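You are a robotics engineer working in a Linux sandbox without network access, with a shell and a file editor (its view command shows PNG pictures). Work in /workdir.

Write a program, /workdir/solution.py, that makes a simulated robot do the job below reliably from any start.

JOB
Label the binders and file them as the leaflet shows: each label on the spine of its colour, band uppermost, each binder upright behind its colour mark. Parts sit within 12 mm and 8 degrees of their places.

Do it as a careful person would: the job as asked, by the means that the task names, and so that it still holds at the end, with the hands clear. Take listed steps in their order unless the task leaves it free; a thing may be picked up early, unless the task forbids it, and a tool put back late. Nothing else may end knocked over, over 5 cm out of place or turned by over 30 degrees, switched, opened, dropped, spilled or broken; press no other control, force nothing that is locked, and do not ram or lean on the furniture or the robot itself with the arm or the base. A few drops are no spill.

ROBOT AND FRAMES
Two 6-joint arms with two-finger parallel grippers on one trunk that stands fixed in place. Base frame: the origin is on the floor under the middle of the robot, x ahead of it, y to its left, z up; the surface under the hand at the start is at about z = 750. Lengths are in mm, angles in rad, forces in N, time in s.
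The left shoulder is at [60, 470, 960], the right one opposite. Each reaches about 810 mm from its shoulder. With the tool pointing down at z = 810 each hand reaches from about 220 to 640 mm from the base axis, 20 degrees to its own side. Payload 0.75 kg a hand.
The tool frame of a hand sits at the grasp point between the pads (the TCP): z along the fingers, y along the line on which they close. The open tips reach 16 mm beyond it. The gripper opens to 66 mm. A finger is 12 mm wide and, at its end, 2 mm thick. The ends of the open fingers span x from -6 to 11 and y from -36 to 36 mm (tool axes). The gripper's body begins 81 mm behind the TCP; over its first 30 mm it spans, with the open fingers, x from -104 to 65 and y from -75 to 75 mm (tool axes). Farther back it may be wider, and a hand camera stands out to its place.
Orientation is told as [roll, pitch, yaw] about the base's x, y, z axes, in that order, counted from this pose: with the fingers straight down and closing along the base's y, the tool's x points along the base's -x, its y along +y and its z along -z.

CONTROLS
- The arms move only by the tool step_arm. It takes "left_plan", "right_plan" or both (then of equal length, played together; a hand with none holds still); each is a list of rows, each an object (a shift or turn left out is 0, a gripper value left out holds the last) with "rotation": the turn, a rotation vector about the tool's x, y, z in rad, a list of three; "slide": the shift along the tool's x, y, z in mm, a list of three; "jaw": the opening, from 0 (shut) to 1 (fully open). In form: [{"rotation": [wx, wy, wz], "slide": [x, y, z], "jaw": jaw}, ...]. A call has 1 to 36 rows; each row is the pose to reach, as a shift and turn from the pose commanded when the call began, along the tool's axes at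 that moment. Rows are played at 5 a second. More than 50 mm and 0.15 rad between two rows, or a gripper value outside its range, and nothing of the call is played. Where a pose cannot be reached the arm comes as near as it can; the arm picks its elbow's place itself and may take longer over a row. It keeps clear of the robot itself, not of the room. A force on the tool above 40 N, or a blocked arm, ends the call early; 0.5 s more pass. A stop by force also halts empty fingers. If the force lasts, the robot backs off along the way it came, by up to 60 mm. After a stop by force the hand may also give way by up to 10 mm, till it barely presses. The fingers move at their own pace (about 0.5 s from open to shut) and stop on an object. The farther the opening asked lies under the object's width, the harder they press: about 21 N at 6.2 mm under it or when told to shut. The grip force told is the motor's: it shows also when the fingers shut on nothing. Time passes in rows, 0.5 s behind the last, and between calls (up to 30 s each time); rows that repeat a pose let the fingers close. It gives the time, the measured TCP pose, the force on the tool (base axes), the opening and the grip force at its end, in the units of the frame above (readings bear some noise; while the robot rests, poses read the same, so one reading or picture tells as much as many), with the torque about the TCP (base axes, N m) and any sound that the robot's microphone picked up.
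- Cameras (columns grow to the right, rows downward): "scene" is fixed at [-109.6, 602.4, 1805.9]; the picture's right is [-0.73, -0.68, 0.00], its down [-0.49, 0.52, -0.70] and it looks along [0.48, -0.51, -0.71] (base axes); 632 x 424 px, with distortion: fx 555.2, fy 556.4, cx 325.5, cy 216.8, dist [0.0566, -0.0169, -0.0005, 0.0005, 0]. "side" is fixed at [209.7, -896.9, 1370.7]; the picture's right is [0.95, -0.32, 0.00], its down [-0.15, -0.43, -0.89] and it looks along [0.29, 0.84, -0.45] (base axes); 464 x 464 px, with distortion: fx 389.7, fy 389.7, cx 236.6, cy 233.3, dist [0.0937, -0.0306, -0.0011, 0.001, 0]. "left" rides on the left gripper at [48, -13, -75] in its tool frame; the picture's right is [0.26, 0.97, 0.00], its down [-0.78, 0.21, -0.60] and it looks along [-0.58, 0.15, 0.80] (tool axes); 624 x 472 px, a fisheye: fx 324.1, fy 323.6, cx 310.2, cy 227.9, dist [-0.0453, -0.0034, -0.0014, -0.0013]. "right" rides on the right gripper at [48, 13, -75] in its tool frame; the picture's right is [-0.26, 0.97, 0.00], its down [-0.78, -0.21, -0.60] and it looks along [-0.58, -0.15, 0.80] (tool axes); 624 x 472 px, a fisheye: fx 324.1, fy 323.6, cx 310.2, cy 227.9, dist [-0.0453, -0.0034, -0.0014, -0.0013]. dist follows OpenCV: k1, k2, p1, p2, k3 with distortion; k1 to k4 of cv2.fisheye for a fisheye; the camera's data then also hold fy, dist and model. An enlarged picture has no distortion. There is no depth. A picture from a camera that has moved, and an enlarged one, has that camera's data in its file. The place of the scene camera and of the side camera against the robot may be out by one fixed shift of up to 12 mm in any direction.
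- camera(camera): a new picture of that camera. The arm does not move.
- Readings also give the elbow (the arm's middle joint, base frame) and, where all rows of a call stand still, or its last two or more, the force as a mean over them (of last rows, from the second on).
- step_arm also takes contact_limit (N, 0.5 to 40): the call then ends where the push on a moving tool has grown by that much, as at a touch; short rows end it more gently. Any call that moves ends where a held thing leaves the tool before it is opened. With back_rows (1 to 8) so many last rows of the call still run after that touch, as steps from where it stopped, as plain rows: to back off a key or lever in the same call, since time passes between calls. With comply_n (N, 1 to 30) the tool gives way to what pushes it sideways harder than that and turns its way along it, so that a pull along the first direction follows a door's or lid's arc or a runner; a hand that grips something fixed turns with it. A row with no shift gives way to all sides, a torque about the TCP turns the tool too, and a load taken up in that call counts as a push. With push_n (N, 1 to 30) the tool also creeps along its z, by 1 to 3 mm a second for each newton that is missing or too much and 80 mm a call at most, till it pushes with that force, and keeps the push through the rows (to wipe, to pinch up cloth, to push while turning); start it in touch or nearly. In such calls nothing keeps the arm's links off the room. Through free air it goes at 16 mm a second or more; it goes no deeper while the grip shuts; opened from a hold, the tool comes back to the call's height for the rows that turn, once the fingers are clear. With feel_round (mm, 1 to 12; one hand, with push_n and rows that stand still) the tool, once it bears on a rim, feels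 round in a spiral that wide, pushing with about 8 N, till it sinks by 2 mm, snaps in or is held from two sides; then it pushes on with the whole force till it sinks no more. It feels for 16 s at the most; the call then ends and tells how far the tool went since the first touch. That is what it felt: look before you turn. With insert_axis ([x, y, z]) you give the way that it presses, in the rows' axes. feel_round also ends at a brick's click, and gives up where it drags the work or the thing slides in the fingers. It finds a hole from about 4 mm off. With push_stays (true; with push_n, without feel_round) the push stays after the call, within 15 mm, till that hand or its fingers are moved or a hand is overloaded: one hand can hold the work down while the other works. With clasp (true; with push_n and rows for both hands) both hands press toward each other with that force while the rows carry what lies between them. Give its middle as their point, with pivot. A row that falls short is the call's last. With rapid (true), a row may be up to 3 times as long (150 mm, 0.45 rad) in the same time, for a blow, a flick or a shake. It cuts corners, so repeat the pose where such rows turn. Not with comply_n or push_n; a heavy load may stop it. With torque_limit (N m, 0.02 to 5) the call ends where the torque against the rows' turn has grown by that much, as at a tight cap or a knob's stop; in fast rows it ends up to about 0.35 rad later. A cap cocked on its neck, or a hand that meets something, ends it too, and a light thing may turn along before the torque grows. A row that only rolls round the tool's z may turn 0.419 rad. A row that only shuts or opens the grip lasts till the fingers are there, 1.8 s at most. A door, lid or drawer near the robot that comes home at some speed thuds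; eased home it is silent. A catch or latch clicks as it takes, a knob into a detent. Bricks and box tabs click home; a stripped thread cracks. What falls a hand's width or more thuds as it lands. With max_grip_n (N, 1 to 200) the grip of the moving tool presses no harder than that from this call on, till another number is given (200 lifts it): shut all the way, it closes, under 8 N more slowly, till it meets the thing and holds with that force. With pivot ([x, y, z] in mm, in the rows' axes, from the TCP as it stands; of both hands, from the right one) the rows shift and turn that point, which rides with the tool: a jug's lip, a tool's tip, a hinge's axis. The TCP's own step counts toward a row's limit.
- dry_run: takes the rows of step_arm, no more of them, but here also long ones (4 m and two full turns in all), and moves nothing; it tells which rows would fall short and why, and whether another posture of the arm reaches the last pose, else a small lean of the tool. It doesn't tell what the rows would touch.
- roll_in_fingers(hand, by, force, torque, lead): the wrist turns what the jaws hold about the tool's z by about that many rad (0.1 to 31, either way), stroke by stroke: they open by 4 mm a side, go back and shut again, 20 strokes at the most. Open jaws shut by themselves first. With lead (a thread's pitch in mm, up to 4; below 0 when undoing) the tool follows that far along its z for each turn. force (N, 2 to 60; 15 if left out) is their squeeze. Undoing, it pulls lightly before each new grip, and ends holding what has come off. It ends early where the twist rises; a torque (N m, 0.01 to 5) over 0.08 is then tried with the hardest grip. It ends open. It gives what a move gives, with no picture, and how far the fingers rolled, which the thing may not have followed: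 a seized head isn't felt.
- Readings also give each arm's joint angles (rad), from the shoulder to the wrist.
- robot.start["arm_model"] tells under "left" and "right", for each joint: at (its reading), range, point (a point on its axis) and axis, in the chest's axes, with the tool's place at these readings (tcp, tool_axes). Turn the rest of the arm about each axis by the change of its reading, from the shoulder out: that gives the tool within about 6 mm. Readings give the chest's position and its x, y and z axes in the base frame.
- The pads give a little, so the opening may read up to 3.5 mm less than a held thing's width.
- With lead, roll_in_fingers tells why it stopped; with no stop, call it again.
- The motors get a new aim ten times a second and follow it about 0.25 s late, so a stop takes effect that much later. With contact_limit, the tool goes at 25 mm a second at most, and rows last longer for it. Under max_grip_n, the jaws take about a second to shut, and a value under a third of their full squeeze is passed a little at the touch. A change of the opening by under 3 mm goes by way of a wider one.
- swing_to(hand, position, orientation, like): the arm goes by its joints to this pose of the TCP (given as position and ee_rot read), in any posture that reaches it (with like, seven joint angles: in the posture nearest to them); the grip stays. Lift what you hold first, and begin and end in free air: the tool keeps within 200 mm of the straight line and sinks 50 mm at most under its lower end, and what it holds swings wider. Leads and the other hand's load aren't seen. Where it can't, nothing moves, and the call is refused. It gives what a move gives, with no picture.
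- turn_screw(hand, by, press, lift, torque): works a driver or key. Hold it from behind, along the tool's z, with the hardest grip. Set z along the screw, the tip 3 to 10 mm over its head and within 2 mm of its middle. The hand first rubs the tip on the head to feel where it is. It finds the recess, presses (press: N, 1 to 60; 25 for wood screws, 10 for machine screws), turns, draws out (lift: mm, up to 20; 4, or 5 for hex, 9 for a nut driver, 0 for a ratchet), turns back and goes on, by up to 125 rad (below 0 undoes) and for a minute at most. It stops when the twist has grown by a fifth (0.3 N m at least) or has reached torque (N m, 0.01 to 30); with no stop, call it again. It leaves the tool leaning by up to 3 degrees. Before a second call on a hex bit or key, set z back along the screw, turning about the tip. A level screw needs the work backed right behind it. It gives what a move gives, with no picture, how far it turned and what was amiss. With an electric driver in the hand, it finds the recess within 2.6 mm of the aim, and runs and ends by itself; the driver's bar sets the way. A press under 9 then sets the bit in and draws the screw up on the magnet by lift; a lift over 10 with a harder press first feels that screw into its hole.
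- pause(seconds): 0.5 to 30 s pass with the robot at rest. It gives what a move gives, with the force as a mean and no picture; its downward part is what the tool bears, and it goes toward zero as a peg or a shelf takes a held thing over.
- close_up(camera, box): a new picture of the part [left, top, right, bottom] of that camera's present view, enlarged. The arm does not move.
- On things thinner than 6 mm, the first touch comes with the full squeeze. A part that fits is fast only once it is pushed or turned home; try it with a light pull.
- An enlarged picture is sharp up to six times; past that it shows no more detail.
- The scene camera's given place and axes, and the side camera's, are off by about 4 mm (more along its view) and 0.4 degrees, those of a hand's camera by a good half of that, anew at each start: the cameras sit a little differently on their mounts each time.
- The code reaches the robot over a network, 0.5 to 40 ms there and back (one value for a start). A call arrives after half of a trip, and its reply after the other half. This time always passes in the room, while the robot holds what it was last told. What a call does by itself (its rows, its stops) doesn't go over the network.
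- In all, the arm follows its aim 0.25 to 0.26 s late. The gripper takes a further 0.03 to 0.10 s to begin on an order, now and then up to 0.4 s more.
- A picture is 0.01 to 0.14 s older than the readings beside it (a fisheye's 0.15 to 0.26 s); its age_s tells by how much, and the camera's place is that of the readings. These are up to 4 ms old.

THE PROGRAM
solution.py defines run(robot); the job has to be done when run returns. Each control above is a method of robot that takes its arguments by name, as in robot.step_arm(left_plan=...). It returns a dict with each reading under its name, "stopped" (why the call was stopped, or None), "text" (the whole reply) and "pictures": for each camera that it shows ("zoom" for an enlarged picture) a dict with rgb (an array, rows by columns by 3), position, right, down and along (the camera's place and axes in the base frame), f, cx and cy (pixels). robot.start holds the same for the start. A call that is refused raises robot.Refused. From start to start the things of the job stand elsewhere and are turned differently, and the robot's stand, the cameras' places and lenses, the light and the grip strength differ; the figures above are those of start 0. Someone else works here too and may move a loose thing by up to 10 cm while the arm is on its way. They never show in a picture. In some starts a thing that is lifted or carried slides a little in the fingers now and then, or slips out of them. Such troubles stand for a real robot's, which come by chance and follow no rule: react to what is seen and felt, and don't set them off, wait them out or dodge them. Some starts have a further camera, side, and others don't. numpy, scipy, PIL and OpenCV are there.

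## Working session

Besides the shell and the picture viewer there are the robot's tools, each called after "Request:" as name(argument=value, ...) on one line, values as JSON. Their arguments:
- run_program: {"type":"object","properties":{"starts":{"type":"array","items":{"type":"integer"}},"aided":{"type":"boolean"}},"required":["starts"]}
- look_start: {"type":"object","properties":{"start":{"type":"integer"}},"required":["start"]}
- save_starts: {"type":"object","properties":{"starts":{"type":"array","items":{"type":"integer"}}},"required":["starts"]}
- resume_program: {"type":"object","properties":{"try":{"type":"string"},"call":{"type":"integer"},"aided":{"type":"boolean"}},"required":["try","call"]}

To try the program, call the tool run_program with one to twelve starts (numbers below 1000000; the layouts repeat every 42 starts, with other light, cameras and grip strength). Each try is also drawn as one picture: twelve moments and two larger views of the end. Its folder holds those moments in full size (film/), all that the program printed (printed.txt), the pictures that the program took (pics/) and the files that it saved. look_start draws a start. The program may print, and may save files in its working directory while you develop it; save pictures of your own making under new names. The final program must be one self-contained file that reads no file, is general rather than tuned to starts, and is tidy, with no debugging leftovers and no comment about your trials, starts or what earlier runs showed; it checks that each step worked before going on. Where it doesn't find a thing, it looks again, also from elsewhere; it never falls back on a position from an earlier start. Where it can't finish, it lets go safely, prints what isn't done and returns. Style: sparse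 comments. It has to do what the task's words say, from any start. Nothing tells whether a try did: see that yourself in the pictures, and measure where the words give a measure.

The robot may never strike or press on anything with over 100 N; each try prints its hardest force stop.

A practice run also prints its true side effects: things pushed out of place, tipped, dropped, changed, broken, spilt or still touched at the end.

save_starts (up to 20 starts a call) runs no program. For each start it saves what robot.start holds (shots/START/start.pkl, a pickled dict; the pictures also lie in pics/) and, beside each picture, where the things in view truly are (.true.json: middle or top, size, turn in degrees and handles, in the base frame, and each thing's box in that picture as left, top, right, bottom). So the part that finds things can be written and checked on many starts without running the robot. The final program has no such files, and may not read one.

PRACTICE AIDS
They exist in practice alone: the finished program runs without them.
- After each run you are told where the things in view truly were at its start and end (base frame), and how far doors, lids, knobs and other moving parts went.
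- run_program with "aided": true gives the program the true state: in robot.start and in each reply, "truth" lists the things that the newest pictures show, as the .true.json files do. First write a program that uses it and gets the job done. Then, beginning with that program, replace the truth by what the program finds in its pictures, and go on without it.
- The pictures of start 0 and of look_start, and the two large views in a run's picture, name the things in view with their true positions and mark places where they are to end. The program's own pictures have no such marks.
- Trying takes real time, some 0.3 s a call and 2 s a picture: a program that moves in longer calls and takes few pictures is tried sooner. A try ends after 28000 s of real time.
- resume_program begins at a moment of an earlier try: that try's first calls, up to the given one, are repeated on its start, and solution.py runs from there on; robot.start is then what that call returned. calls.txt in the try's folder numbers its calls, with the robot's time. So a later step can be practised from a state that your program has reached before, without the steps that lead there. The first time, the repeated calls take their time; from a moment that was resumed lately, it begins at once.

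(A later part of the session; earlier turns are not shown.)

```bash
cd /workdir && cat src/70_job.py
```

```text
# ------------------------------------------------------------------ choices
# Of hand, grip and place; each gives (room, cost, ...).

class Planner(Scene):

    def exits(self, binder, rim=SPINE):
        """Ways to lift a binder clear of what it stands in."""
        if self.over_holder(binder):
            back, spans = -self.holder[:3, 1], ((98, 92), (84, 142), (14, 209))
        elif self.over_sorter(binder, 60) or in_sorter(binder):
            back, spans = -(binder if in_sorter(binder) else self.sorter)[:3, 0], ((40, 190), (110, 190), (180, 190))
        else:
            return [np.array([lifted(binder, 45)]) if squarely(binder) else righted(binder, rim)]
        return [np.array([lifted(binder, 58), shift(*back * far + up * Z) @ binder]) for far, up in spans]

    def spine_choice(self, colour, station):
        boxes, binder = self.obstacles((colour,)), self.binders[colour]
        options = []
        for k, way in enumerate(self.exits(binder)):
            for lean in (0.15, 0.3, 0.45, 0.6):
                for arm in (self.left, self.right)[:1 + (binder[1, 3] < 0)]:
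                    room = min(comfort(arm, poses @ spine_grip(lean), boxes, 36, fingers=False)
                               for poses in ([binder, *way], [station, lifted(station, 70)]))
                    options.append((room, 0.2 * abs(lean - 0.3) + 0.02 * k, arm, spine_grip(lean), way))
        return best_of(options)

    def label_choice(self, colour, station):
        boxes, options = self.obstacles((colour,)), []
        for arm, (cost, G) in product(self.arms.values(), LOOSE_GRIPS if colour in self.loose else LABEL_GRIPS):
            source, target = self.label_source(colour) @ G, station @ shift(LABEL_ON_SPINE) @ G
            room = min(comfort(arm, [source, lifted(source, 45)], boxes + [binder_box(station)], fingers=False),
                       comfort(arm, [target, lifted(target, 50)], boxes))
            options.append((room, cost + 0.02 * (arm is self.left), arm, G))
        return best_of(options)

    def press_choice(self, colour, station):
        place, boxes = station @ shift(LABEL_ON_SPINE), self.obstacles((colour,))
        return best_of((comfort(self.right, [place @ G, lifted(place @ G, 60)], boxes), 0.1 * apart(self.right.pose, place @ G)[1], G)
                       for G in (grasp((0, 0, 0), 0, flip) @ TIP for flip in (False, True)))

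    def tipping_choice(self, colour, binder, rim=TOP):
        boxes, way = self.obstacles((colour,)), tipped(binder, rim)
        room = min(binder_room(T, boxes) for T in (binder, way[-2]))
        return best_of((min(room, comfort(self.right, [backed(binder @ G, 60), binder @ G, *way @ G], boxes, 40)),
                        0.2 * abs((binder @ G)[2, 2] + 0.57) + 0.05 * ((binder @ G)[2, 0] < 0), G)
                       for G in TIPPING_GRIPS[rim, tipping_sense(binder, rim)])

    def station_room(self, colour, station, *more):
        """How well the work that is left can be done on a binder that stands spine up here."""
        room = 1
        for choice in (self.tipping_choice, *more, *[self.press_choice] * (colour not in self.stuck),
                       *[self.label_choice] * (colour in self.labels or colour in self.loose)):
            if room > 0:
                room = min(room, choice(colour, station)[0])
        return room

    def station_choice(self, colour):
        places = grid([250, 280, 320], np.arange(-140, 21, 40), STAND_TOP, np.radians([-95, -78, -60]))
        return first_good((self.station_room(colour, flat(*place), self.spine_choice), cost, flat(*place))
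                          for cost, place in by_cost(np.hypot(places[:, 0] - 255, places[:, 1] + 60) / 1000, places))

    def badly_placed(self, colour):
        room = self.station_room(colour, self.binders[colour])
        return room < 0.1 and self.station_choice(colour)[0] > room + 0.4

    def filing_choice(self, colour, holder):
        boxes = self.obstacles((colour, 'holder', *self.filed))
        filled = [box(holder, (-112, -90, 0), (112, 90, 213))]
        ways = [np.array(entry_poses(holder, self.marks[colour], entry)) for entry in ENTRIES]
        clear = []
        for way in ways:
            front = apply(way[:2], BINDER_BALLS[:, :3]).reshape(-1, 3)
            front = front[apply(inv(holder), front)[:, 1] < -100]
            clear.append(gaps(front, 12, boxes[1:]).min() / 25 if len(front) else 1)
        pairs = [(k, G) for k in range(len(ENTRIES)) for G in FILING_GRIPS]
        ahead = apply(inv(np.array([ways[k][0] @ G for k, G in pairs]) @ self.right.mount), [apply(holder, (0, 0, 100))])[:, 0]
        costs = 0.25 * np.maximum(np.arccos(ahead[:, 2] / norm(ahead, axis=1)) - 0.5, 0)
        costs += [0.04 * k + abs(G[2, 3] + 84) / 500 + 0.15 * abs(G[2, 2]) for k, G in pairs]
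        return first_good((min(clear[k], comfort(self.right, [*ways[k] @ G, backed(ways[k][-1] @ G, 45)], boxes + filled, fingers=False)),
                           cost, G, ENTRIES[k]) for cost, (k, G) in by_cost(costs, pairs))

    def drag_choice(self, target):
        """How to hold the holder's near wall, to draw it over the table to the target."""
        boxes = self.obstacles(('holder', *self.filed))
        own = holder_boxes(np.eye(4)) + [binder_box(slot_place(self.marks[colour])) for colour in self.filed]
        feet = np.array([(x, y, 30) for x in (-112, 0, 112) for y in (-92, 0, 92)])
        way = np.array([self.holder] + line_of_poses(self.holder, target, 40, 0.2))
        free = gaps(apply(way, feet), 0, boxes[1:])
        clear = 1 if (free >= np.minimum(np.minimum(free[0], free[-1] if self.home is not None else 15), 15) - 2).all() else -1
        return best_of((min(clear, (gaps(apply(G, HAND_BALLS[:, :3]), HAND_BALLS[:, 3], own).min() + 8) / 25,
                            comfort(self.right, np.concatenate([backed(way[:1] @ G, 55), way @ G, backed(way[-1:] @ G, 55)]), boxes, 24)),
                        0.1 * abs(G[2, 2] + 0.7), G) for G in WALL_GRIPS[self.near_side])

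    def pull_choice(self, colours):
        """Where to draw the holder so that the right hand reaches the slots of these colours."""
        axis, straight = self.holder[:3, 0] * self.near_side, (SHOULDER['right'] - self.holder[:3, 3]) * (1, 1, 0)

        def option(far, way):
            target = shift(*way * far / norm(way)) @ self.holder
            room = self.drag_choice(target)[0]
            for colour in colours:
                if room > 0:
                    room = min(room, self.filing_choice(colour, target)[0])
            return room, far / 400, target

        return first_good(option(far, way) for far in range(30, 220, 15) for way in (axis, axis + straight / norm(straight), straight))

    def top_room(self, colour, place, G):
        return comfort(self.right, [lifted(place @ G, 40), place @ G, backed(place @ G, 60)], self.obstacles((colour,)), 40)

    def upright_choice(self, colour, first):
        """Where to set the binder down upright from the first grip, to take it up with the one for filing."""
        second, entry = self.filing_choice(colour, self.holder)[2:]
        before_slot = self.right.ik(entry_poses(self.holder, self.marks[colour], entry)[0] @ second)
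        places = np.array([flat(*place) @ UPRIGHT for place in
                           grid([260, 310, 370], np.arange(-320, -39, 56), UPRIGHT_TOP, np.radians(np.arange(-180, 180, 20)))])
        travel = 1.5 * np.abs(self.right.ik(places @ second) - before_slot).max(1)
        travel += np.abs(self.right.ik(places @ first) - self.right.ik(self.binders[colour] @ first)).max(1)
        boxes = self.obstacles((colour,))
        return first_good((min(binder_room(T, boxes), self.top_room(colour, T, first), self.top_room(colour, T, second)), cost, T)
                          for cost, T in by_cost(travel / 12, places))

    def free_places(self, arm):
        """Where the held binder can be stood on the table, nearest first."""
        held, boxes = arm.pose @ arm.load, self.obstacles()
        rim = upper_rim(held)
        places = around(level(held @ RIMS[rim], TABLE + DEPTHS[rim]), 280, 35, 1.2, 0.4)
        places = np.array([flat(*place) for place in places]) @ inv(RIMS[rim])
        for _, T in by_cost(np.abs(arm.ik(places @ inv(arm.load)) - arm.q).sum(1), places):
            if binder_room(T, boxes) > 1 and comfort(arm, [lifted(T, 35) @ inv(arm.load), backed(T @ inv(arm.load), 60)], boxes) > 0.4:
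                yield T

    def good_places(self, colour, rim):
        """Where a binder can stand with this rim up for its next step."""
        boxes, G = self.obstacles((colour,)), self.filing_choice(colour, self.holder)[2]

        def room(T):
            if rim == SPINE:
                return self.station_room(colour, T)
            if rim == TOP and colour in self.stuck:
                return self.top_room(colour, T, G)
            return self.tipping_choice(colour, T, TOP if rim == FORE else SPINE)[0]

        places = grid([255, 290, 330, 375], np.arange(-300, 40, 40), TABLE + DEPTHS[rim], np.radians(np.arange(-180, 180, 20)))
        places = np.array([flat(*place) for place in places]) @ inv(RIMS[rim])
        rooms = np.array([room(T) if binder_room(T, boxes) > 0.8 else -1 for T in places])
        return places[rooms > np.clip(0.6 * rooms.max(), 0.1, 0.4)]

    def restand_choice(self, colour):
        """Hand, grip, way up and new place for a binder that cannot be worked on as it is."""
        binder, boxes, snug = self.binders[colour], self.obstacles((colour,)), self.over_holder(self.binders[colour])
        steps_left, opening = (1, 0, 1, 2) if colour in self.stuck else (0, 1, 2, 1), 32 if snug else 38
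        holds, costs, places = [], [], {}
        for rim in range(4):
            rise = (binder @ RIMS[rim])[2, 2]
            if rise > 0.3:
                grips, ways = LIFTING_GRIPS[rim], [way for way in self.exits(binder, rim) if binder_room(way[-1], boxes) > -0.3]
            elif rise > -0.3 and standing(binder) and binder_room(tipped(binder, rim)[-2], boxes) > 0.2:
                grips, ways = TIPPING_GRIPS[rim, tipping_sense(binder, rim)], [tipped(binder, rim)]
            else:
                continue
            for G, way, arm in product(grips, ways, self.arms.values()):
                holds.append((arm, rim, G, way))
                costs.append(0.6 * steps_left[rim] + norm((way[-1] @ G - way[-1] @ MIDDLE)[:2, 3]) / 250 + 0.05 * (way[-1] @ G)[2, 2])

        def option(cost, arm, rim, G, way):
            room = comfort(arm, [backed(binder @ G, 60), binder @ G, *way @ G], boxes, fingers=False)
            if room > 0:
                room = min(room, (finger_gap(binder @ G, opening, boxes) + (12 if snug else 3)) / 12)
            if room > 0 and rim not in places:
                places[rim] = self.good_places(colour, rim)
            if room <= 0 or not len(places[rim]):
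                return -9, cost
            q = arm.ik(places[rim] @ G)
            travel = np.abs(q - arm.ik(way[-1] @ G)).max(1) / 12 + 9 * (slack(q) < 0.05)
            at_place, _, place = first_good((comfort(arm, [lifted(T @ G, 35), T @ G, backed(T @ G, 60)], boxes, 44), far, T)
                                            for far, T in islice(by_cost(travel, places[rim]), 12))
            return min(room, at_place) if at_place > 0 else -9, cost, arm, G, opening, way, place

        return first_good(option(cost, *hold) for cost, hold in by_cost(costs, holds))

    def clasp_choice(self, colour, binder, arm):
        """How this hand presses on its end of a flat binder."""
        boxes = self.obstacles((colour,))
        end = np.sign(binder[1, 0] * SHOULDER[arm.side][1])
        ways = [(end, lean, spin) for lean in (0.65, 0.5, 0.85) for spin in np.radians([70, 110, -70, -110, 50, 130, -50, -130])]

        def room(way):
            T = clasping(binder, *way, 14)
            reach = comfort(arm, [lifted(T, 50), T, hoisted(binder, T, 165)], boxes, 66, fingers=False)
            return reach if reach <= 0 else min(reach, finger_gap(T, 66, boxes[1:]) / 15)

        return first_good((room(way), k / 150, way) for k, way in enumerate(ways))

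    def raising_room(self, colour, binder):
        room = min(abs(binder[1, 0]) * 4 - 2, binder_room(binder, self.obstacles((colour,))) + 0.3)
        for arm in self.arms.values():
            if room > 0:
                room = min(room, self.clasp_choice(colour, binder, arm)[0])
        return room

    def raising_distances(self, colour, walls):
        """For each pose of the grid of lying poses, how long the way is to one from which the binder can be raised."""
        face = pose(rot(0, np.copysign(np.pi / 2, self.binders[colour][2, 1]))) @ inv(MIDDLE)
        x, y, yaw = np.moveaxis(np.indices(LYING_COUNTS), 0, -1).reshape(-1, 3).T * LYING_STEPS[:, None] + LYING_FIRST[:, None]
        T = np.tile(np.eye(4), (len(x), 1, 1))
        T[:, :3, :3], T[:, 0, 3], T[:, 1, 3], T[:, 2, 3] = rot(2, yaw), x, y, TABLE + 11
        T = T @ face
        free, rooms = gaps(apply(T, BINDER_OUTLINE), 0, walls).min(1), np.zeros(len(T))
        for k in np.nonzero((free > 3) & (np.abs(np.sin(yaw)) > 0.8) & (np.abs(x - 340) < 72) & (np.abs(y + 70) < 260))[0]:
            rooms[k] = self.raising_room(colour, T[k])
        left = np.where(rooms > np.clip(0.6 * rooms.max(), 0.1, 0.45), 0, 1e4).reshape(LYING_COUNTS)
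        toll = 1 + np.maximum(3 - free, 0).reshape(LYING_COUNTS) / 4
        toll[[0, -1]] = toll[:, [0, -1]] = 60
        for _, axis, sense in product(range(50), range(3), (1, -1)):
            left = np.minimum(left, np.roll(left, sense, axis) + toll * LYING_STEPS[axis] * (1, 1, 220)[axis])
        return left

    def stroke_choice(self, colour):
        """A stroke of the shut fingers that brings a fallen binder nearer to a place where it can be raised."""
        binder, boxes = self.binders[colour], self.obstacles((colour,))
        # A flat binder slides under the labels' ends, and some way under the robot's platform.
        walls = [(shift(-75 * squarely(binder)) @ boxes[1][0], boxes[1][1])] + [(T, half) for T, half in boxes[2:] if half[2] > 5]
        walls = [(T, half + 500 * np.abs(T[2, :3]).round()) for T, half in walls]
        spots, moves, presses = random_strokes(binder, 5000)
        ways = shoved(binder, spots, moves, np.where(presses, 500, 100))
        ends = ways[:, -1] @ MIDDLE
        cells = (np.c_[ends[:, :2, 3], np.arctan2(ends[:, 1, 0], ends[:, 0, 0])] - LYING_FIRST) / LYING_STEPS
        left = map_coordinates(self.raising_distances(colour, walls), cells.T, order=1, mode='grid-wrap')
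        before, free = (gaps(apply(T, BINDER_OUTLINE), 0, walls) for T in (binder, ways))
        costs = (left + 0.05 * norm(moves, axis=1)) / 150 + 60 * (free < np.minimum(before, 3) - 3).any((1, 2))

        def option(cost, k):
            start = spots[k] - 20 * moves[k] / norm(moves[k]) * (not presses[k])
            start[2] = spots[k, 2] if presses[k] else TABLE + 9
            end = np.r_[(spots + moves)[k, :2], start[2]]
            options = []
            for arm, turn, lean in product(self.arms.values(), (0, 0.8, -0.8), (0, 0.3)):
                away = start - SHOULDER[arm.side]
                tool = flat(0, 0, 0, np.arctan2(away[1], away[0]) + turn) @ grasp((0, 0, 0), lean) @ TIP
                path = np.array([shift(*point) @ tool for point in (start + 70 * Z, start, end, end + 50 * Z)])
                options.append((2 * comfort(arm, path, boxes[1:], 0), cost + 0.03 * abs(turn) + 0.1 * lean,
                                arm, path, presses[k], ways[k, -1]))
            return best_of(options)

        return first_good(option(cost, k) for cost, k in islice(by_cost(costs, range(len(costs))), 400) if cost < 60)
```

```bash
cd /workdir && cat src/50_plan.py; cat lg.sh res.sh exp_res.py; ls runs | tail -8; cat /tmp/sub.py
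```

```text
# ----------------------------------------------------------------- planning

FINGER_BALLS = np.array([(3.5, 2, 11, 5), (2, 6, -2, 9), (0, 11, -18, 14), (-2, 17, -38, 20), (-2, 18, -62, 25)], float)
HAND_BALLS = np.array([(x, y, -93, 17) for x in (-22, 6) for y in (-60, -30, 0, 30, 60)]
                      + [(43, -12, -83, 25), (43, 12, -83, 25), (-60, 0, -122, 28), (-92, 0, -122, 28),
                         (0, 0, -125, 38), (0, 0, -160, 38), (0, 0, -200, 42)], float)
BINDER_BALLS = np.array([(x, 0, z, 12) for x in np.linspace(-103, 103, 8) for z in np.linspace(-160, -8, 6)])
ROOM = [box(np.eye(4), *span) for span in (
    ((-500, -1500, 0), (1500, 1500, TABLE)),
    ((-300, -650, 0), (182, 650, 835)),
    ((0, 410, 0), (125, 530, 1000)), ((0, -530, 0), (125, -410, 1000)),
    ((650, -320, 0), (1500, 900, 1040)), ((780, -320, 0), (1500, 900, 1200)),
    ((380, 560, 0), (1500, 1200, 830)),
    ((640, -1200, 0), (1500, -320, 900)), ((300, -1200, 0), (1500, -640, 900)), ((720, -1200, 0), (1500, -640, 1200)))]

PLATFORM = box(np.eye(4), (-300, -650, 776), (180, 650, 833))


def balls(arm, q, opening, load=None, fingers=True):
    """Balls that cover the forearm, the hand and the binder that it holds."""
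    elbow, T = chain(arm.side, q)[0], arm.fk(q)
    wrist = T[:, :3, 3] - HAND * T[:, :3, 2]
    local = [HAND_BALLS]
    if fingers:
        local += [(FINGER_BALLS + (0, opening / 2, 0, 0)) * (1, s, 1, 1) for s in (1, -1)]
    if load is not None:
        local.append(np.c_[apply(load, BINDER_BALLS[:, :3]), BINDER_BALLS[:, 3]])
    local = np.vstack(local)
    forearm = elbow[:, None] + (wrist - elbow)[:, None] * np.linspace(0.3, 0.85, 4)[:, None]
    return np.concatenate([apply(T, local[:, :3]), forearm], 1), np.r_[local[:, 3], [40] * 4]


def gaps(centres, radii, boxes):
    out = []
    for T, half in boxes:
        beyond = np.abs((centres - T[:3, 3]) @ T[:3, :3]) - half
        out.append((norm(np.maximum(beyond, 0), axis=-1) + np.minimum(beyond.max(-1), 0) - radii).min(-1))
    return np.stack(out, -1)


def comfort(arm, poses, boxes, opening=30, load=None, fingers=True):
    """Above 0 where the arm can go through the poses, and the higher the more room it has."""
    q = arm.ik(poses)
    room = min(slack(q).min() / 0.35, (q[:, 4].min() - 0.25) / 0.3)
    if room < 0 or (len(q) > 1 and np.abs(np.diff(q, axis=0)).max() > 2.5):
        return min(room, -0.01)
    return min(room, gaps(*balls(arm, q, opening, load, fingers), boxes).min() / 25, 1.0)


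def lever(arm, poses):
    """How far the held binder's middle is out from under the grip."""
    return norm((poses[:, :3, :3] @ apply(arm.load, (0, 0, -84)))[:, :2], axis=1)


def route(arm, goal, boxes, margin=28):
    """Joint angles that lead clear of the boxes to the goal, with a carried binder hanging from the grip."""
    ends = np.array([arm.q, goal])
    end_poses = arm.fk(ends)

    def measures(q):
        room = gaps(*balls(arm, q, arm.opening, arm.load), boxes)
        return room if arm.load is None else np.c_[room, margin + max(45, lever(arm, end_poses).min() + 10) - lever(arm, arm.fk(q))]

    at_ends = measures(ends)

    def free(q):
        away = norm(arm.fk(q)[:, None, :3, 3] - end_poses[:, :3, 3], axis=2) + 60 * np.abs(q[:, None] - ends).max(2)
        needed = np.minimum(margin, (at_ends - 3 + margin / 190 * np.maximum(away[..., None] - 20, 0)).min(1))
        return (measures(q) >= needed).all(1)

    def shortest(nodes, neighbours, known):
        cost = (np.abs(nodes[:, None] - nodes) * (2.5, 2.2, 1.8, 1, 1.2, 1)).max(2) + 0.05
        linked = cost.argsort(1).argsort(1) <= neighbours
        cost *= linked | linked.T
        for (a, b), passable in known.items():
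            cost[a, b] = cost[b, a] = cost[a, b] * passable
        for _ in range(600):
            before, way = dijkstra(cost, indices=0, return_predecessors=True)[1], [1]
            if before[1] < 0:
                return None
            while way[0]:
                way.insert(0, before[way[0]])
            for a, b in zip(way, way[1:]):
                if (a, b) not in known:
                    known[a, b] = free(np.linspace(nodes[a], nodes[b], int(np.abs(nodes[b] - nodes[a]).max() / 0.04) + 2)).all()
                    cost[a, b] = cost[b, a] = cost[a, b] * known[a, b]
            if all(known[pair] for pair in zip(way, way[1:])):
                return nodes[way[1:]]
        return None

    random, known = np.random.default_rng(1), {}
    q = arm.ik([shift(-back, 0, up) @ T for T in end_poses for up in (0, 50, 100, 160) for back in (0, 60, 130) if up or back])
    nodes = np.vstack([ends, q[(slack(q) > 0.1) & free(q)]])
    for scatter in (15, 50, 90, 130, 170, 170):
        way = shortest(nodes, max(16, 40 - len(nodes)), known)
        if way is not None:
            return shortest(np.vstack([ends, way[:-1]]), len(way), {}) if len(way) > 1 else way
        t = np.clip(random.uniform(-0.2, 1.2, (600, 1)), 0, 1)
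        T = arm.fk(ends[0] + t * (ends[1] - ends[0]))
        T[:300, :3, :3] = rot(2, random.normal(size=300) * scatter / 70) @ end_poses[(t[:300, 0] > 0.5).astype(int), :3, :3]
        T[:, :3, 3] += (random.normal(size=(600, 3)) * (0.7, 0.7, 0.8) + (-0.2, 0, 0.8)) * (scatter + 35)
        q = arm.ik(T)
        q = q[slack(q) > 0.1]
        nodes = np.vstack([nodes, random.permutation(q[free(q)])[:80]])
    if margin > 10:
        return route(arm, goal, boxes, margin - 9)
    raise NoWay(f'the {arm.side} arm finds no free way')


def viewpoint(arm, points, boxes, distance, avoid, seed, slant):
    """A tool pose from which the open hand's camera sees the points, away from the given places."""
    random, middle, n = np.random.default_rng(seed), points.mean(0), 1500
    toward = np.c_[random.normal(size=(n, 2)) * (0.4 - 0.3 * norm(slant)), -np.ones(n)] + random.choice([-1, 1], (n, 1)) * slant
    toward /= norm(toward, axis=1)[:, None]
    across = np.cross(toward, rot(2, random.uniform(-np.pi, np.pi, n))[:, 0])
    across /= norm(across, axis=1)[:, None]
    T = np.tile(np.eye(4), (n, 1, 1))
    T[:, :3, :3] = np.stack([np.cross(across, toward), across, toward], -1) @ rot(1, random.uniform(0.15, 0.45, n))
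    T[:, :3, 3] = middle - toward * distance * random.uniform(0.9, 1.15, (n, 1)) - T[:, :3, :3] @ arm.mount[:3, 3]
    q = arm.ik(T)
    usable = (slack(q) > 0.15) & (q[:, 4] > 0.4) & (gaps(*balls(arm, q, 66), boxes).min(1) > 30)
    T, q = T[usable], q[usable]
    if not len(T):
        raise Trouble(f'the {arm.side} hand finds no place to look from')
    view = arm.blank_view(arm.widest or arm.opening)
    shown = sample(view.clear, view.project(apply(inv(T @ arm.mount), points))).mean(1)
    score = shown - 0.08 * np.abs(q - arm.q).max(1)
    for k, tool in enumerate(T):
        score[k] -= hidden(apply(tool, arm.mount[:3, 3]), points[::4], boxes[len(ROOM):]).mean()
    for place in avoid:
        score += np.minimum(norm(T[:, :2, 3] - place[:2, 3], axis=1), 0.7 * distance) / distance
    return T[np.argmax(score)]


def viewpoint_with_load(arm, near, edges, blockers, boxes, avoid, seed):
    """A tool pose close to near from which many of the edges show past the held binder."""
    random, n = np.random.default_rng(seed), 2500
    spread = np.linspace(0, 1.3, n)[:, None] * (random.normal(size=(n, 6)) + (0, 0, 0, -0.6, 0, 0.5))
    T = np.tile(near, (n, 1, 1))
    T[:, :3, :3] = Rotation.from_rotvec(spread[:, :3] * (0.2, 0.2, 0)).as_matrix() @ rot(2, spread[:, 2] * 1.2) @ near[:3, :3]
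    T[:, :3, 3] += spread[:, 3:] * (120, 120, 60)
    q = arm.ik(T)
    usable = (slack(q) > 0.1) & (q[:, 4] > 0.3) & (lever(arm, T) < max(40, lever(arm, near[None])[0]))
    usable[usable] = gaps(*balls(arm, q[usable], arm.opening, arm.load), boxes).min(1) > 25
    T, q = np.concatenate([near[None], T[usable][:400]]), np.vstack([arm.ik(near), q[usable][:400]])
    view = arm.blank_view(arm.opening)
    counts = np.array([(view.shows(inv(camera), edges) & ~hidden(camera[:3, 3], edges[:, :3], blockers)).sum()
                       for camera in T @ arm.mount])
    to_near, from_here = ((np.abs(q - end) * (1.5, 1, 0.7, 1, 1, 0.6)).max(1) for end in (q[0], arm.q))
    score = np.minimum(counts / 65, 1) - 0.45 * to_near - 0.25 * from_here
    for place in avoid:
        score += np.minimum(norm(T[:, :3, 3] - place[:3, 3], axis=1), 120) / 120
    best = np.argmax(score); DBG('  look past', usable.sum(), 3 * counts[0], 3 * counts[best], T[best, :3, 3] - near[:3, 3], np.degrees(q[best] - q[0]))
    return T[np.argmax(score)]


TIP = shift(-3.7, 0, -15.3)


def lifted(T, height):
    return shift(z=height) @ T


def backed(T, distance):
    return T @ shift(z=-distance)


def spine_grip(lean):
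    return grasp((0, 0, -23), lean) @ TIP


LABEL_GRIPS = [(0.3 * abs(lean - 0.3), grasp((-19, 0, -4.5), lean) @ TIP) for lean in np.radians([8, 15, 22, 30, 37])]
LOOSE_GRIPS = [(abs(lean), grasp((-8, 0, 0), lean, flip) @ TIP) for lean in (0, 0.15, -0.15, 0.3, -0.3) for flip in (False, True)]


def tipping_sense(binder, rim):
    return 2 - (rim - upper_rim(binder)) % 4


def tipped(binder, rim=TOP):
    """Poses of a standing binder that is tipped about a lower corner to bring this rim up, and then lifted."""
    upper, sense = upper_rim(binder), tipping_sense(binder, rim)
    corner = RIMS[upper] @ shift(-sense * DEPTHS[rim] / 2, 0, -DEPTHS[upper])
    way = [binder @ corner @ pose(rot(1, -sense * angle)) @ inv(corner) for angle in np.radians([12, 24, 36, 48])]
    return np.array(way + [lifted(way[-1], 35)])


def righted(binder, rim):
    """Poses of a leaning binder that is swung up about its foot until it hangs with this rim uppermost."""
    foot = binder @ RIMS[rim] @ shift(z=-DEPTHS[rim])
    turn, about = Rotation.align_vectors([Z], [foot[:3, 2]])[0].as_rotvec(), shift(*foot[:3, 3])
    return np.array([lifted(about @ pose(Rotation.from_rotvec(turn * share).as_matrix()) @ inv(about) @ binder, 45 * share ** 2)
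                     for share in (0.25, 0.5, 0.75, 1)])


LYING_FIRST, LYING_STEPS, LYING_COUNTS = np.array([164, -700, -np.pi]), np.array([14, 28, np.pi / 12]), (38, 51, 24)


def shoved(binder, spots, moves, stiffness):
    """Poses of a lying binder as each of many points on it is moved over the table; stiffness (mm) is how little it turns."""
    T, way = np.tile(binder, (len(spots), 1, 1)), []
    for share in np.arange(6) / 6:
        spot = spots + share * moves
        out = (spot - (T @ MIDDLE)[:, :3, 3]) * (1, 1, 0)
        R = rot(2, np.cross(out, moves / 6)[:, 2] / (stiffness ** 2 + (out * out).sum(1)))
        T = T.copy()
        T[:, :3, 3] -= spot
        T[:, :3] = R @ T[:, :3]
        T[:, :3, 3] += spot + moves / 6
        way.append(T)
    return np.stack(way, 1)


def random_strokes(binder, n):
    """Fingertip strokes that press on a lying binder's cover or push at its side: start, move and whether they press."""
    random = np.random.default_rng(0)
    presses, rims = random.random(n) < 0.4, (binder @ np.array(RIMS))[random.integers(0, 4, n)]
    along = (norm(rims[:, :3, 3] - (binder @ MIDDLE)[:3, 3], axis=1) < 100) * 27 + 70
    at_side = rims[:, :3, 3] + rims[:, :3, 0] * (along * random.uniform(-1, 1, n))[:, None]
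    on_cover = apply(binder @ MIDDLE, random.uniform(-1, 1, (n, 3)) * (90, 0, 64) + 11 * np.sign(binder[2, 1]) * Y)
    spots = np.where(presses[:, None], on_cover, at_side)
    headings = np.arctan2(-rims[:, 1, 2], -rims[:, 0, 2]) + random.uniform(-1, 1, n) * np.where(presses, np.pi, 0.5)
    moves = rot(2, headings)[:, 0] * (1, -1, 0) * random.uniform(15, np.where(presses, 220, 150))[:, None]
    low = spots[:, 2] < apply(binder, BINDER_CORNERS)[:, 2].min() + np.where(presses, 50, 25)
    return spots[low], moves[low], presses[low]


def clasping(binder, end, lean, spin, off, squeeze=0):
    """Pose of the open hand with the end of its lower pad this far off one end of a flat binder, near the spine."""
    outward = end * binder[:3, 0]
    R = rot(2, np.arctan2(outward[1], outward[0])) @ rot(1, lean) @ rot(2, spin) @ DOWN
    lower = -np.sign(R[2, 1])
    return pose(R, apply(binder, (111 * end, 0, -20)) + outward * off - 3 * Z) @ TIP @ shift(y=(-33 - squeeze) * lower)


def hoisted(binder, T, height):
    """Where a clasping hand is once the binder hangs over its own middle."""
    return shift(*(height - 11) * Z - 64 * binder[:3, 2]) @ T


ENTRIES = ([(-98, 92), (-80, 48)], [(-84, 142), (-60, 87), (-40, 50)], [(-14, 209), (-14, 127), (-14, 52)])


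def entry_poses(holder, k, entry):
    return [holder @ shift(0, y, z) @ slot_place(k) for y, z in entry + [(3, 48), (3, 17), (1, 8), (0, -1)]]


def rim_grips(rim, alongs, leans, depth=lambda lean: 23 * np.cos(lean) + 1):
    """Grips on a rim of a binder that keep the hand's body off it."""
    grips = [RIMS[rim] @ grasp((along, 0, -depth(lean)), lean, flip) @ TIP
             for along in alongs for lean in np.radians(leans) for flip in (False, True)]
    return [G for G in grips if gaps(apply(G, HAND_BALLS[:, :3]), HAND_BALLS[:, 3], [binder_box(np.eye(4))]) > 6]


FLANKS = np.linspace([(8.2, 5.6, 15.3), (-0.7, 5.6, 15.3)], [(21, 30, -45), (-31, 30, -53)], 40).reshape(-1, 3)


def bulge(G):
    """How far the fingers' flanks stand out from a binder's middle plane, where its neighbour would be."""
    x, _, z = apply(G, FLANKS * (1, 0, 1)).T
    return 11 + FLANKS[(x < 113) & (np.abs(z + 84) < 86), 1].max()


def finger_gap(T, opening, boxes):
    return gaps(apply(T, np.vstack([(FLANKS + (0, opening / 2, 0)) * (1, side, 1) for side in (1, -1)])), 0, boxes).min()


def best_of(options):
    """Of (room, cost, ...) tuples, the cheapest one among those with room enough."""
    return max(options, key=lambda option: min(option[0], 0.7) - option[1])


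def by_cost(costs, things):
    return ((costs[k], things[k]) for k in np.argsort(costs, kind='stable'))


def first_good(options):
    """As best_of, for options that come cheapest first."""
    best = next(options, (-1, 0))
    for option in options:
        if min(best[0], 0.7) - best[1] >= 0.7 - option[1]:
            break
        best = best_of([best, option])
    return best


def binder_room(T, boxes):
    return gaps(apply(T, BINDER_BALLS[:, :3]), BINDER_BALLS[:, 3], boxes[1:]).min() / 25


TIPPING_GRIPS = {(rim, sense): rim_grips(rim, [-45 * sense], sense * np.array([20, 35, 50]), lambda lean: 28)
                 for rim in range(4) for sense in (1, -1)}
LIFTING_GRIPS = [rim_grips(rim, [0, -22, 22, -45, 45], range(-60, 61, 15)) for rim in range(4)]
FILING_GRIPS = [G for G in LIFTING_GRIPS[TOP] if bulge(G) < 33]
WALL_GRIPS = {side: [flat(111 * side, 12, 50, np.pi / 2) @ grasp((0, 0, 0), lean, flip) @ TIP
                     for lean in (0.6, 0.8, 1.0) for flip in (False, True)] for side in (1, -1)}


d=$(ls -d /workdir/runs/$1* | tail -1); grep -v -e '^  home' -e '^   votes' -e '^held [tl]' -e '^at ' -e '^  look' -e '^block' $d/dbg.txt | sed 's/np.float64//g' | cut -c1-${2:-150}
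# res.sh "run_dir/state.pkl ..." [stop]
cat > exp2.py <<E
$(cat /workdir/exp_res.py)
class Done(Exception): pass
def run(robot):
    def off(f):
        st=pickle.load(open('/workdir/runs/'+f,'rb'))
        return sum(norm(fk(s,a['q'])[:3,3]-robot.start[s+'_position']) for s,a in st['arms'].items())
    f='/workdir/runs/'+min('$1'.split(),key=off); d=f.rsplit('/',1)[0]+'/'; S=restore(robot,f)
    order=sorted(LEAFLET_MARKS, key=lambda colour: S.marks[colour]*S.near_side); c=[c for c in order if c not in S.filed][0]
    S.places_on_block.update(S.labels); S.places_on_block.setdefault(c,(set(range(6))-set(S.labels.values()) or {0}).pop())
    if f.endswith('dropped.pkl'):
        e=[e for e in pickle.load(open(d+'log.pkl','rb')) if e['tag'][0]=='around'][0]; c=e['tag'][1]
        S.last_seen[c+' label'*(c in S.binders)]=e['place']
    def stop(*a): raise Done
    for name in '$2'.split(): setattr(S,name,stop)
    step=S.step
    def stepping(*a):
        snapshot(S,f'step{S.robot.n}.pkl'); DBG('-- step',S.robot.n); step(*a)
    S.step=stepping
    try:
        if hasattr(S,'trouble'):
            kind,d=S.trouble; t=Exception.__new__(globals()[kind]); t.__dict__.update(d); del S.trouble
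            if 'arm' in d: t.arm=S.arms[d['arm']]
            S.attempt(S.recover,t)
        S.finish(c,[k for k in order if k!=c and k not in S.filed]); print('filed',S.filed)
    except Done: print('reached',S.robot.n)
    except Exception as e:
        import traceback; print(traceback.format_exc()[-900:])
    finally: dump()
E
bash /workdir/mk.sh exp2.py
def restore(robot,path):
    st=pickle.load(open(path,'rb')); J=Job(Spy(robot)); J.robot.n=st['n']
    J.robot.start=dict(robot.start,pictures=pickle.load(open('/workdir/shots/0/start.pkl','rb'))['pictures'])
    for A in st['arms'].values(): A['waiting']=False
    for k,v in st.items():
        if k=='arms':
            for side,d in v.items(): J.arms[side].__dict__.update(d)
        elif k=='seen_by': J.seen_by={a:J.arms[b] for a,b in v.items()}
        elif k!='n': setattr(J,k,v)
    return J
051_start42
051_start46
051_start48
051_start55
051_start58
051_start70
052_start29
053_start29
def sub(f,a,b,n=1):
    f='/workdir/src/'+[x for x in __import__('os').listdir('/workdir/src') if x.startswith(str(f))][0]
    s=open(f).read(); assert s.count(a)>=1,(f,a); open(f,'w').write(s.replace(a,b) if n==0 else s.replace(a,b,n))
def between(f,a,b,new):
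    f='/workdir/src/'+[x for x in __import__('os').listdir('/workdir/src') if x.startswith(str(f))][0]
    s=open(f).read(); i=s.index(a); j=s.index(b,i+1) if b else len(s); open(f,'w').write(s[:i]+new+s[j:])
```

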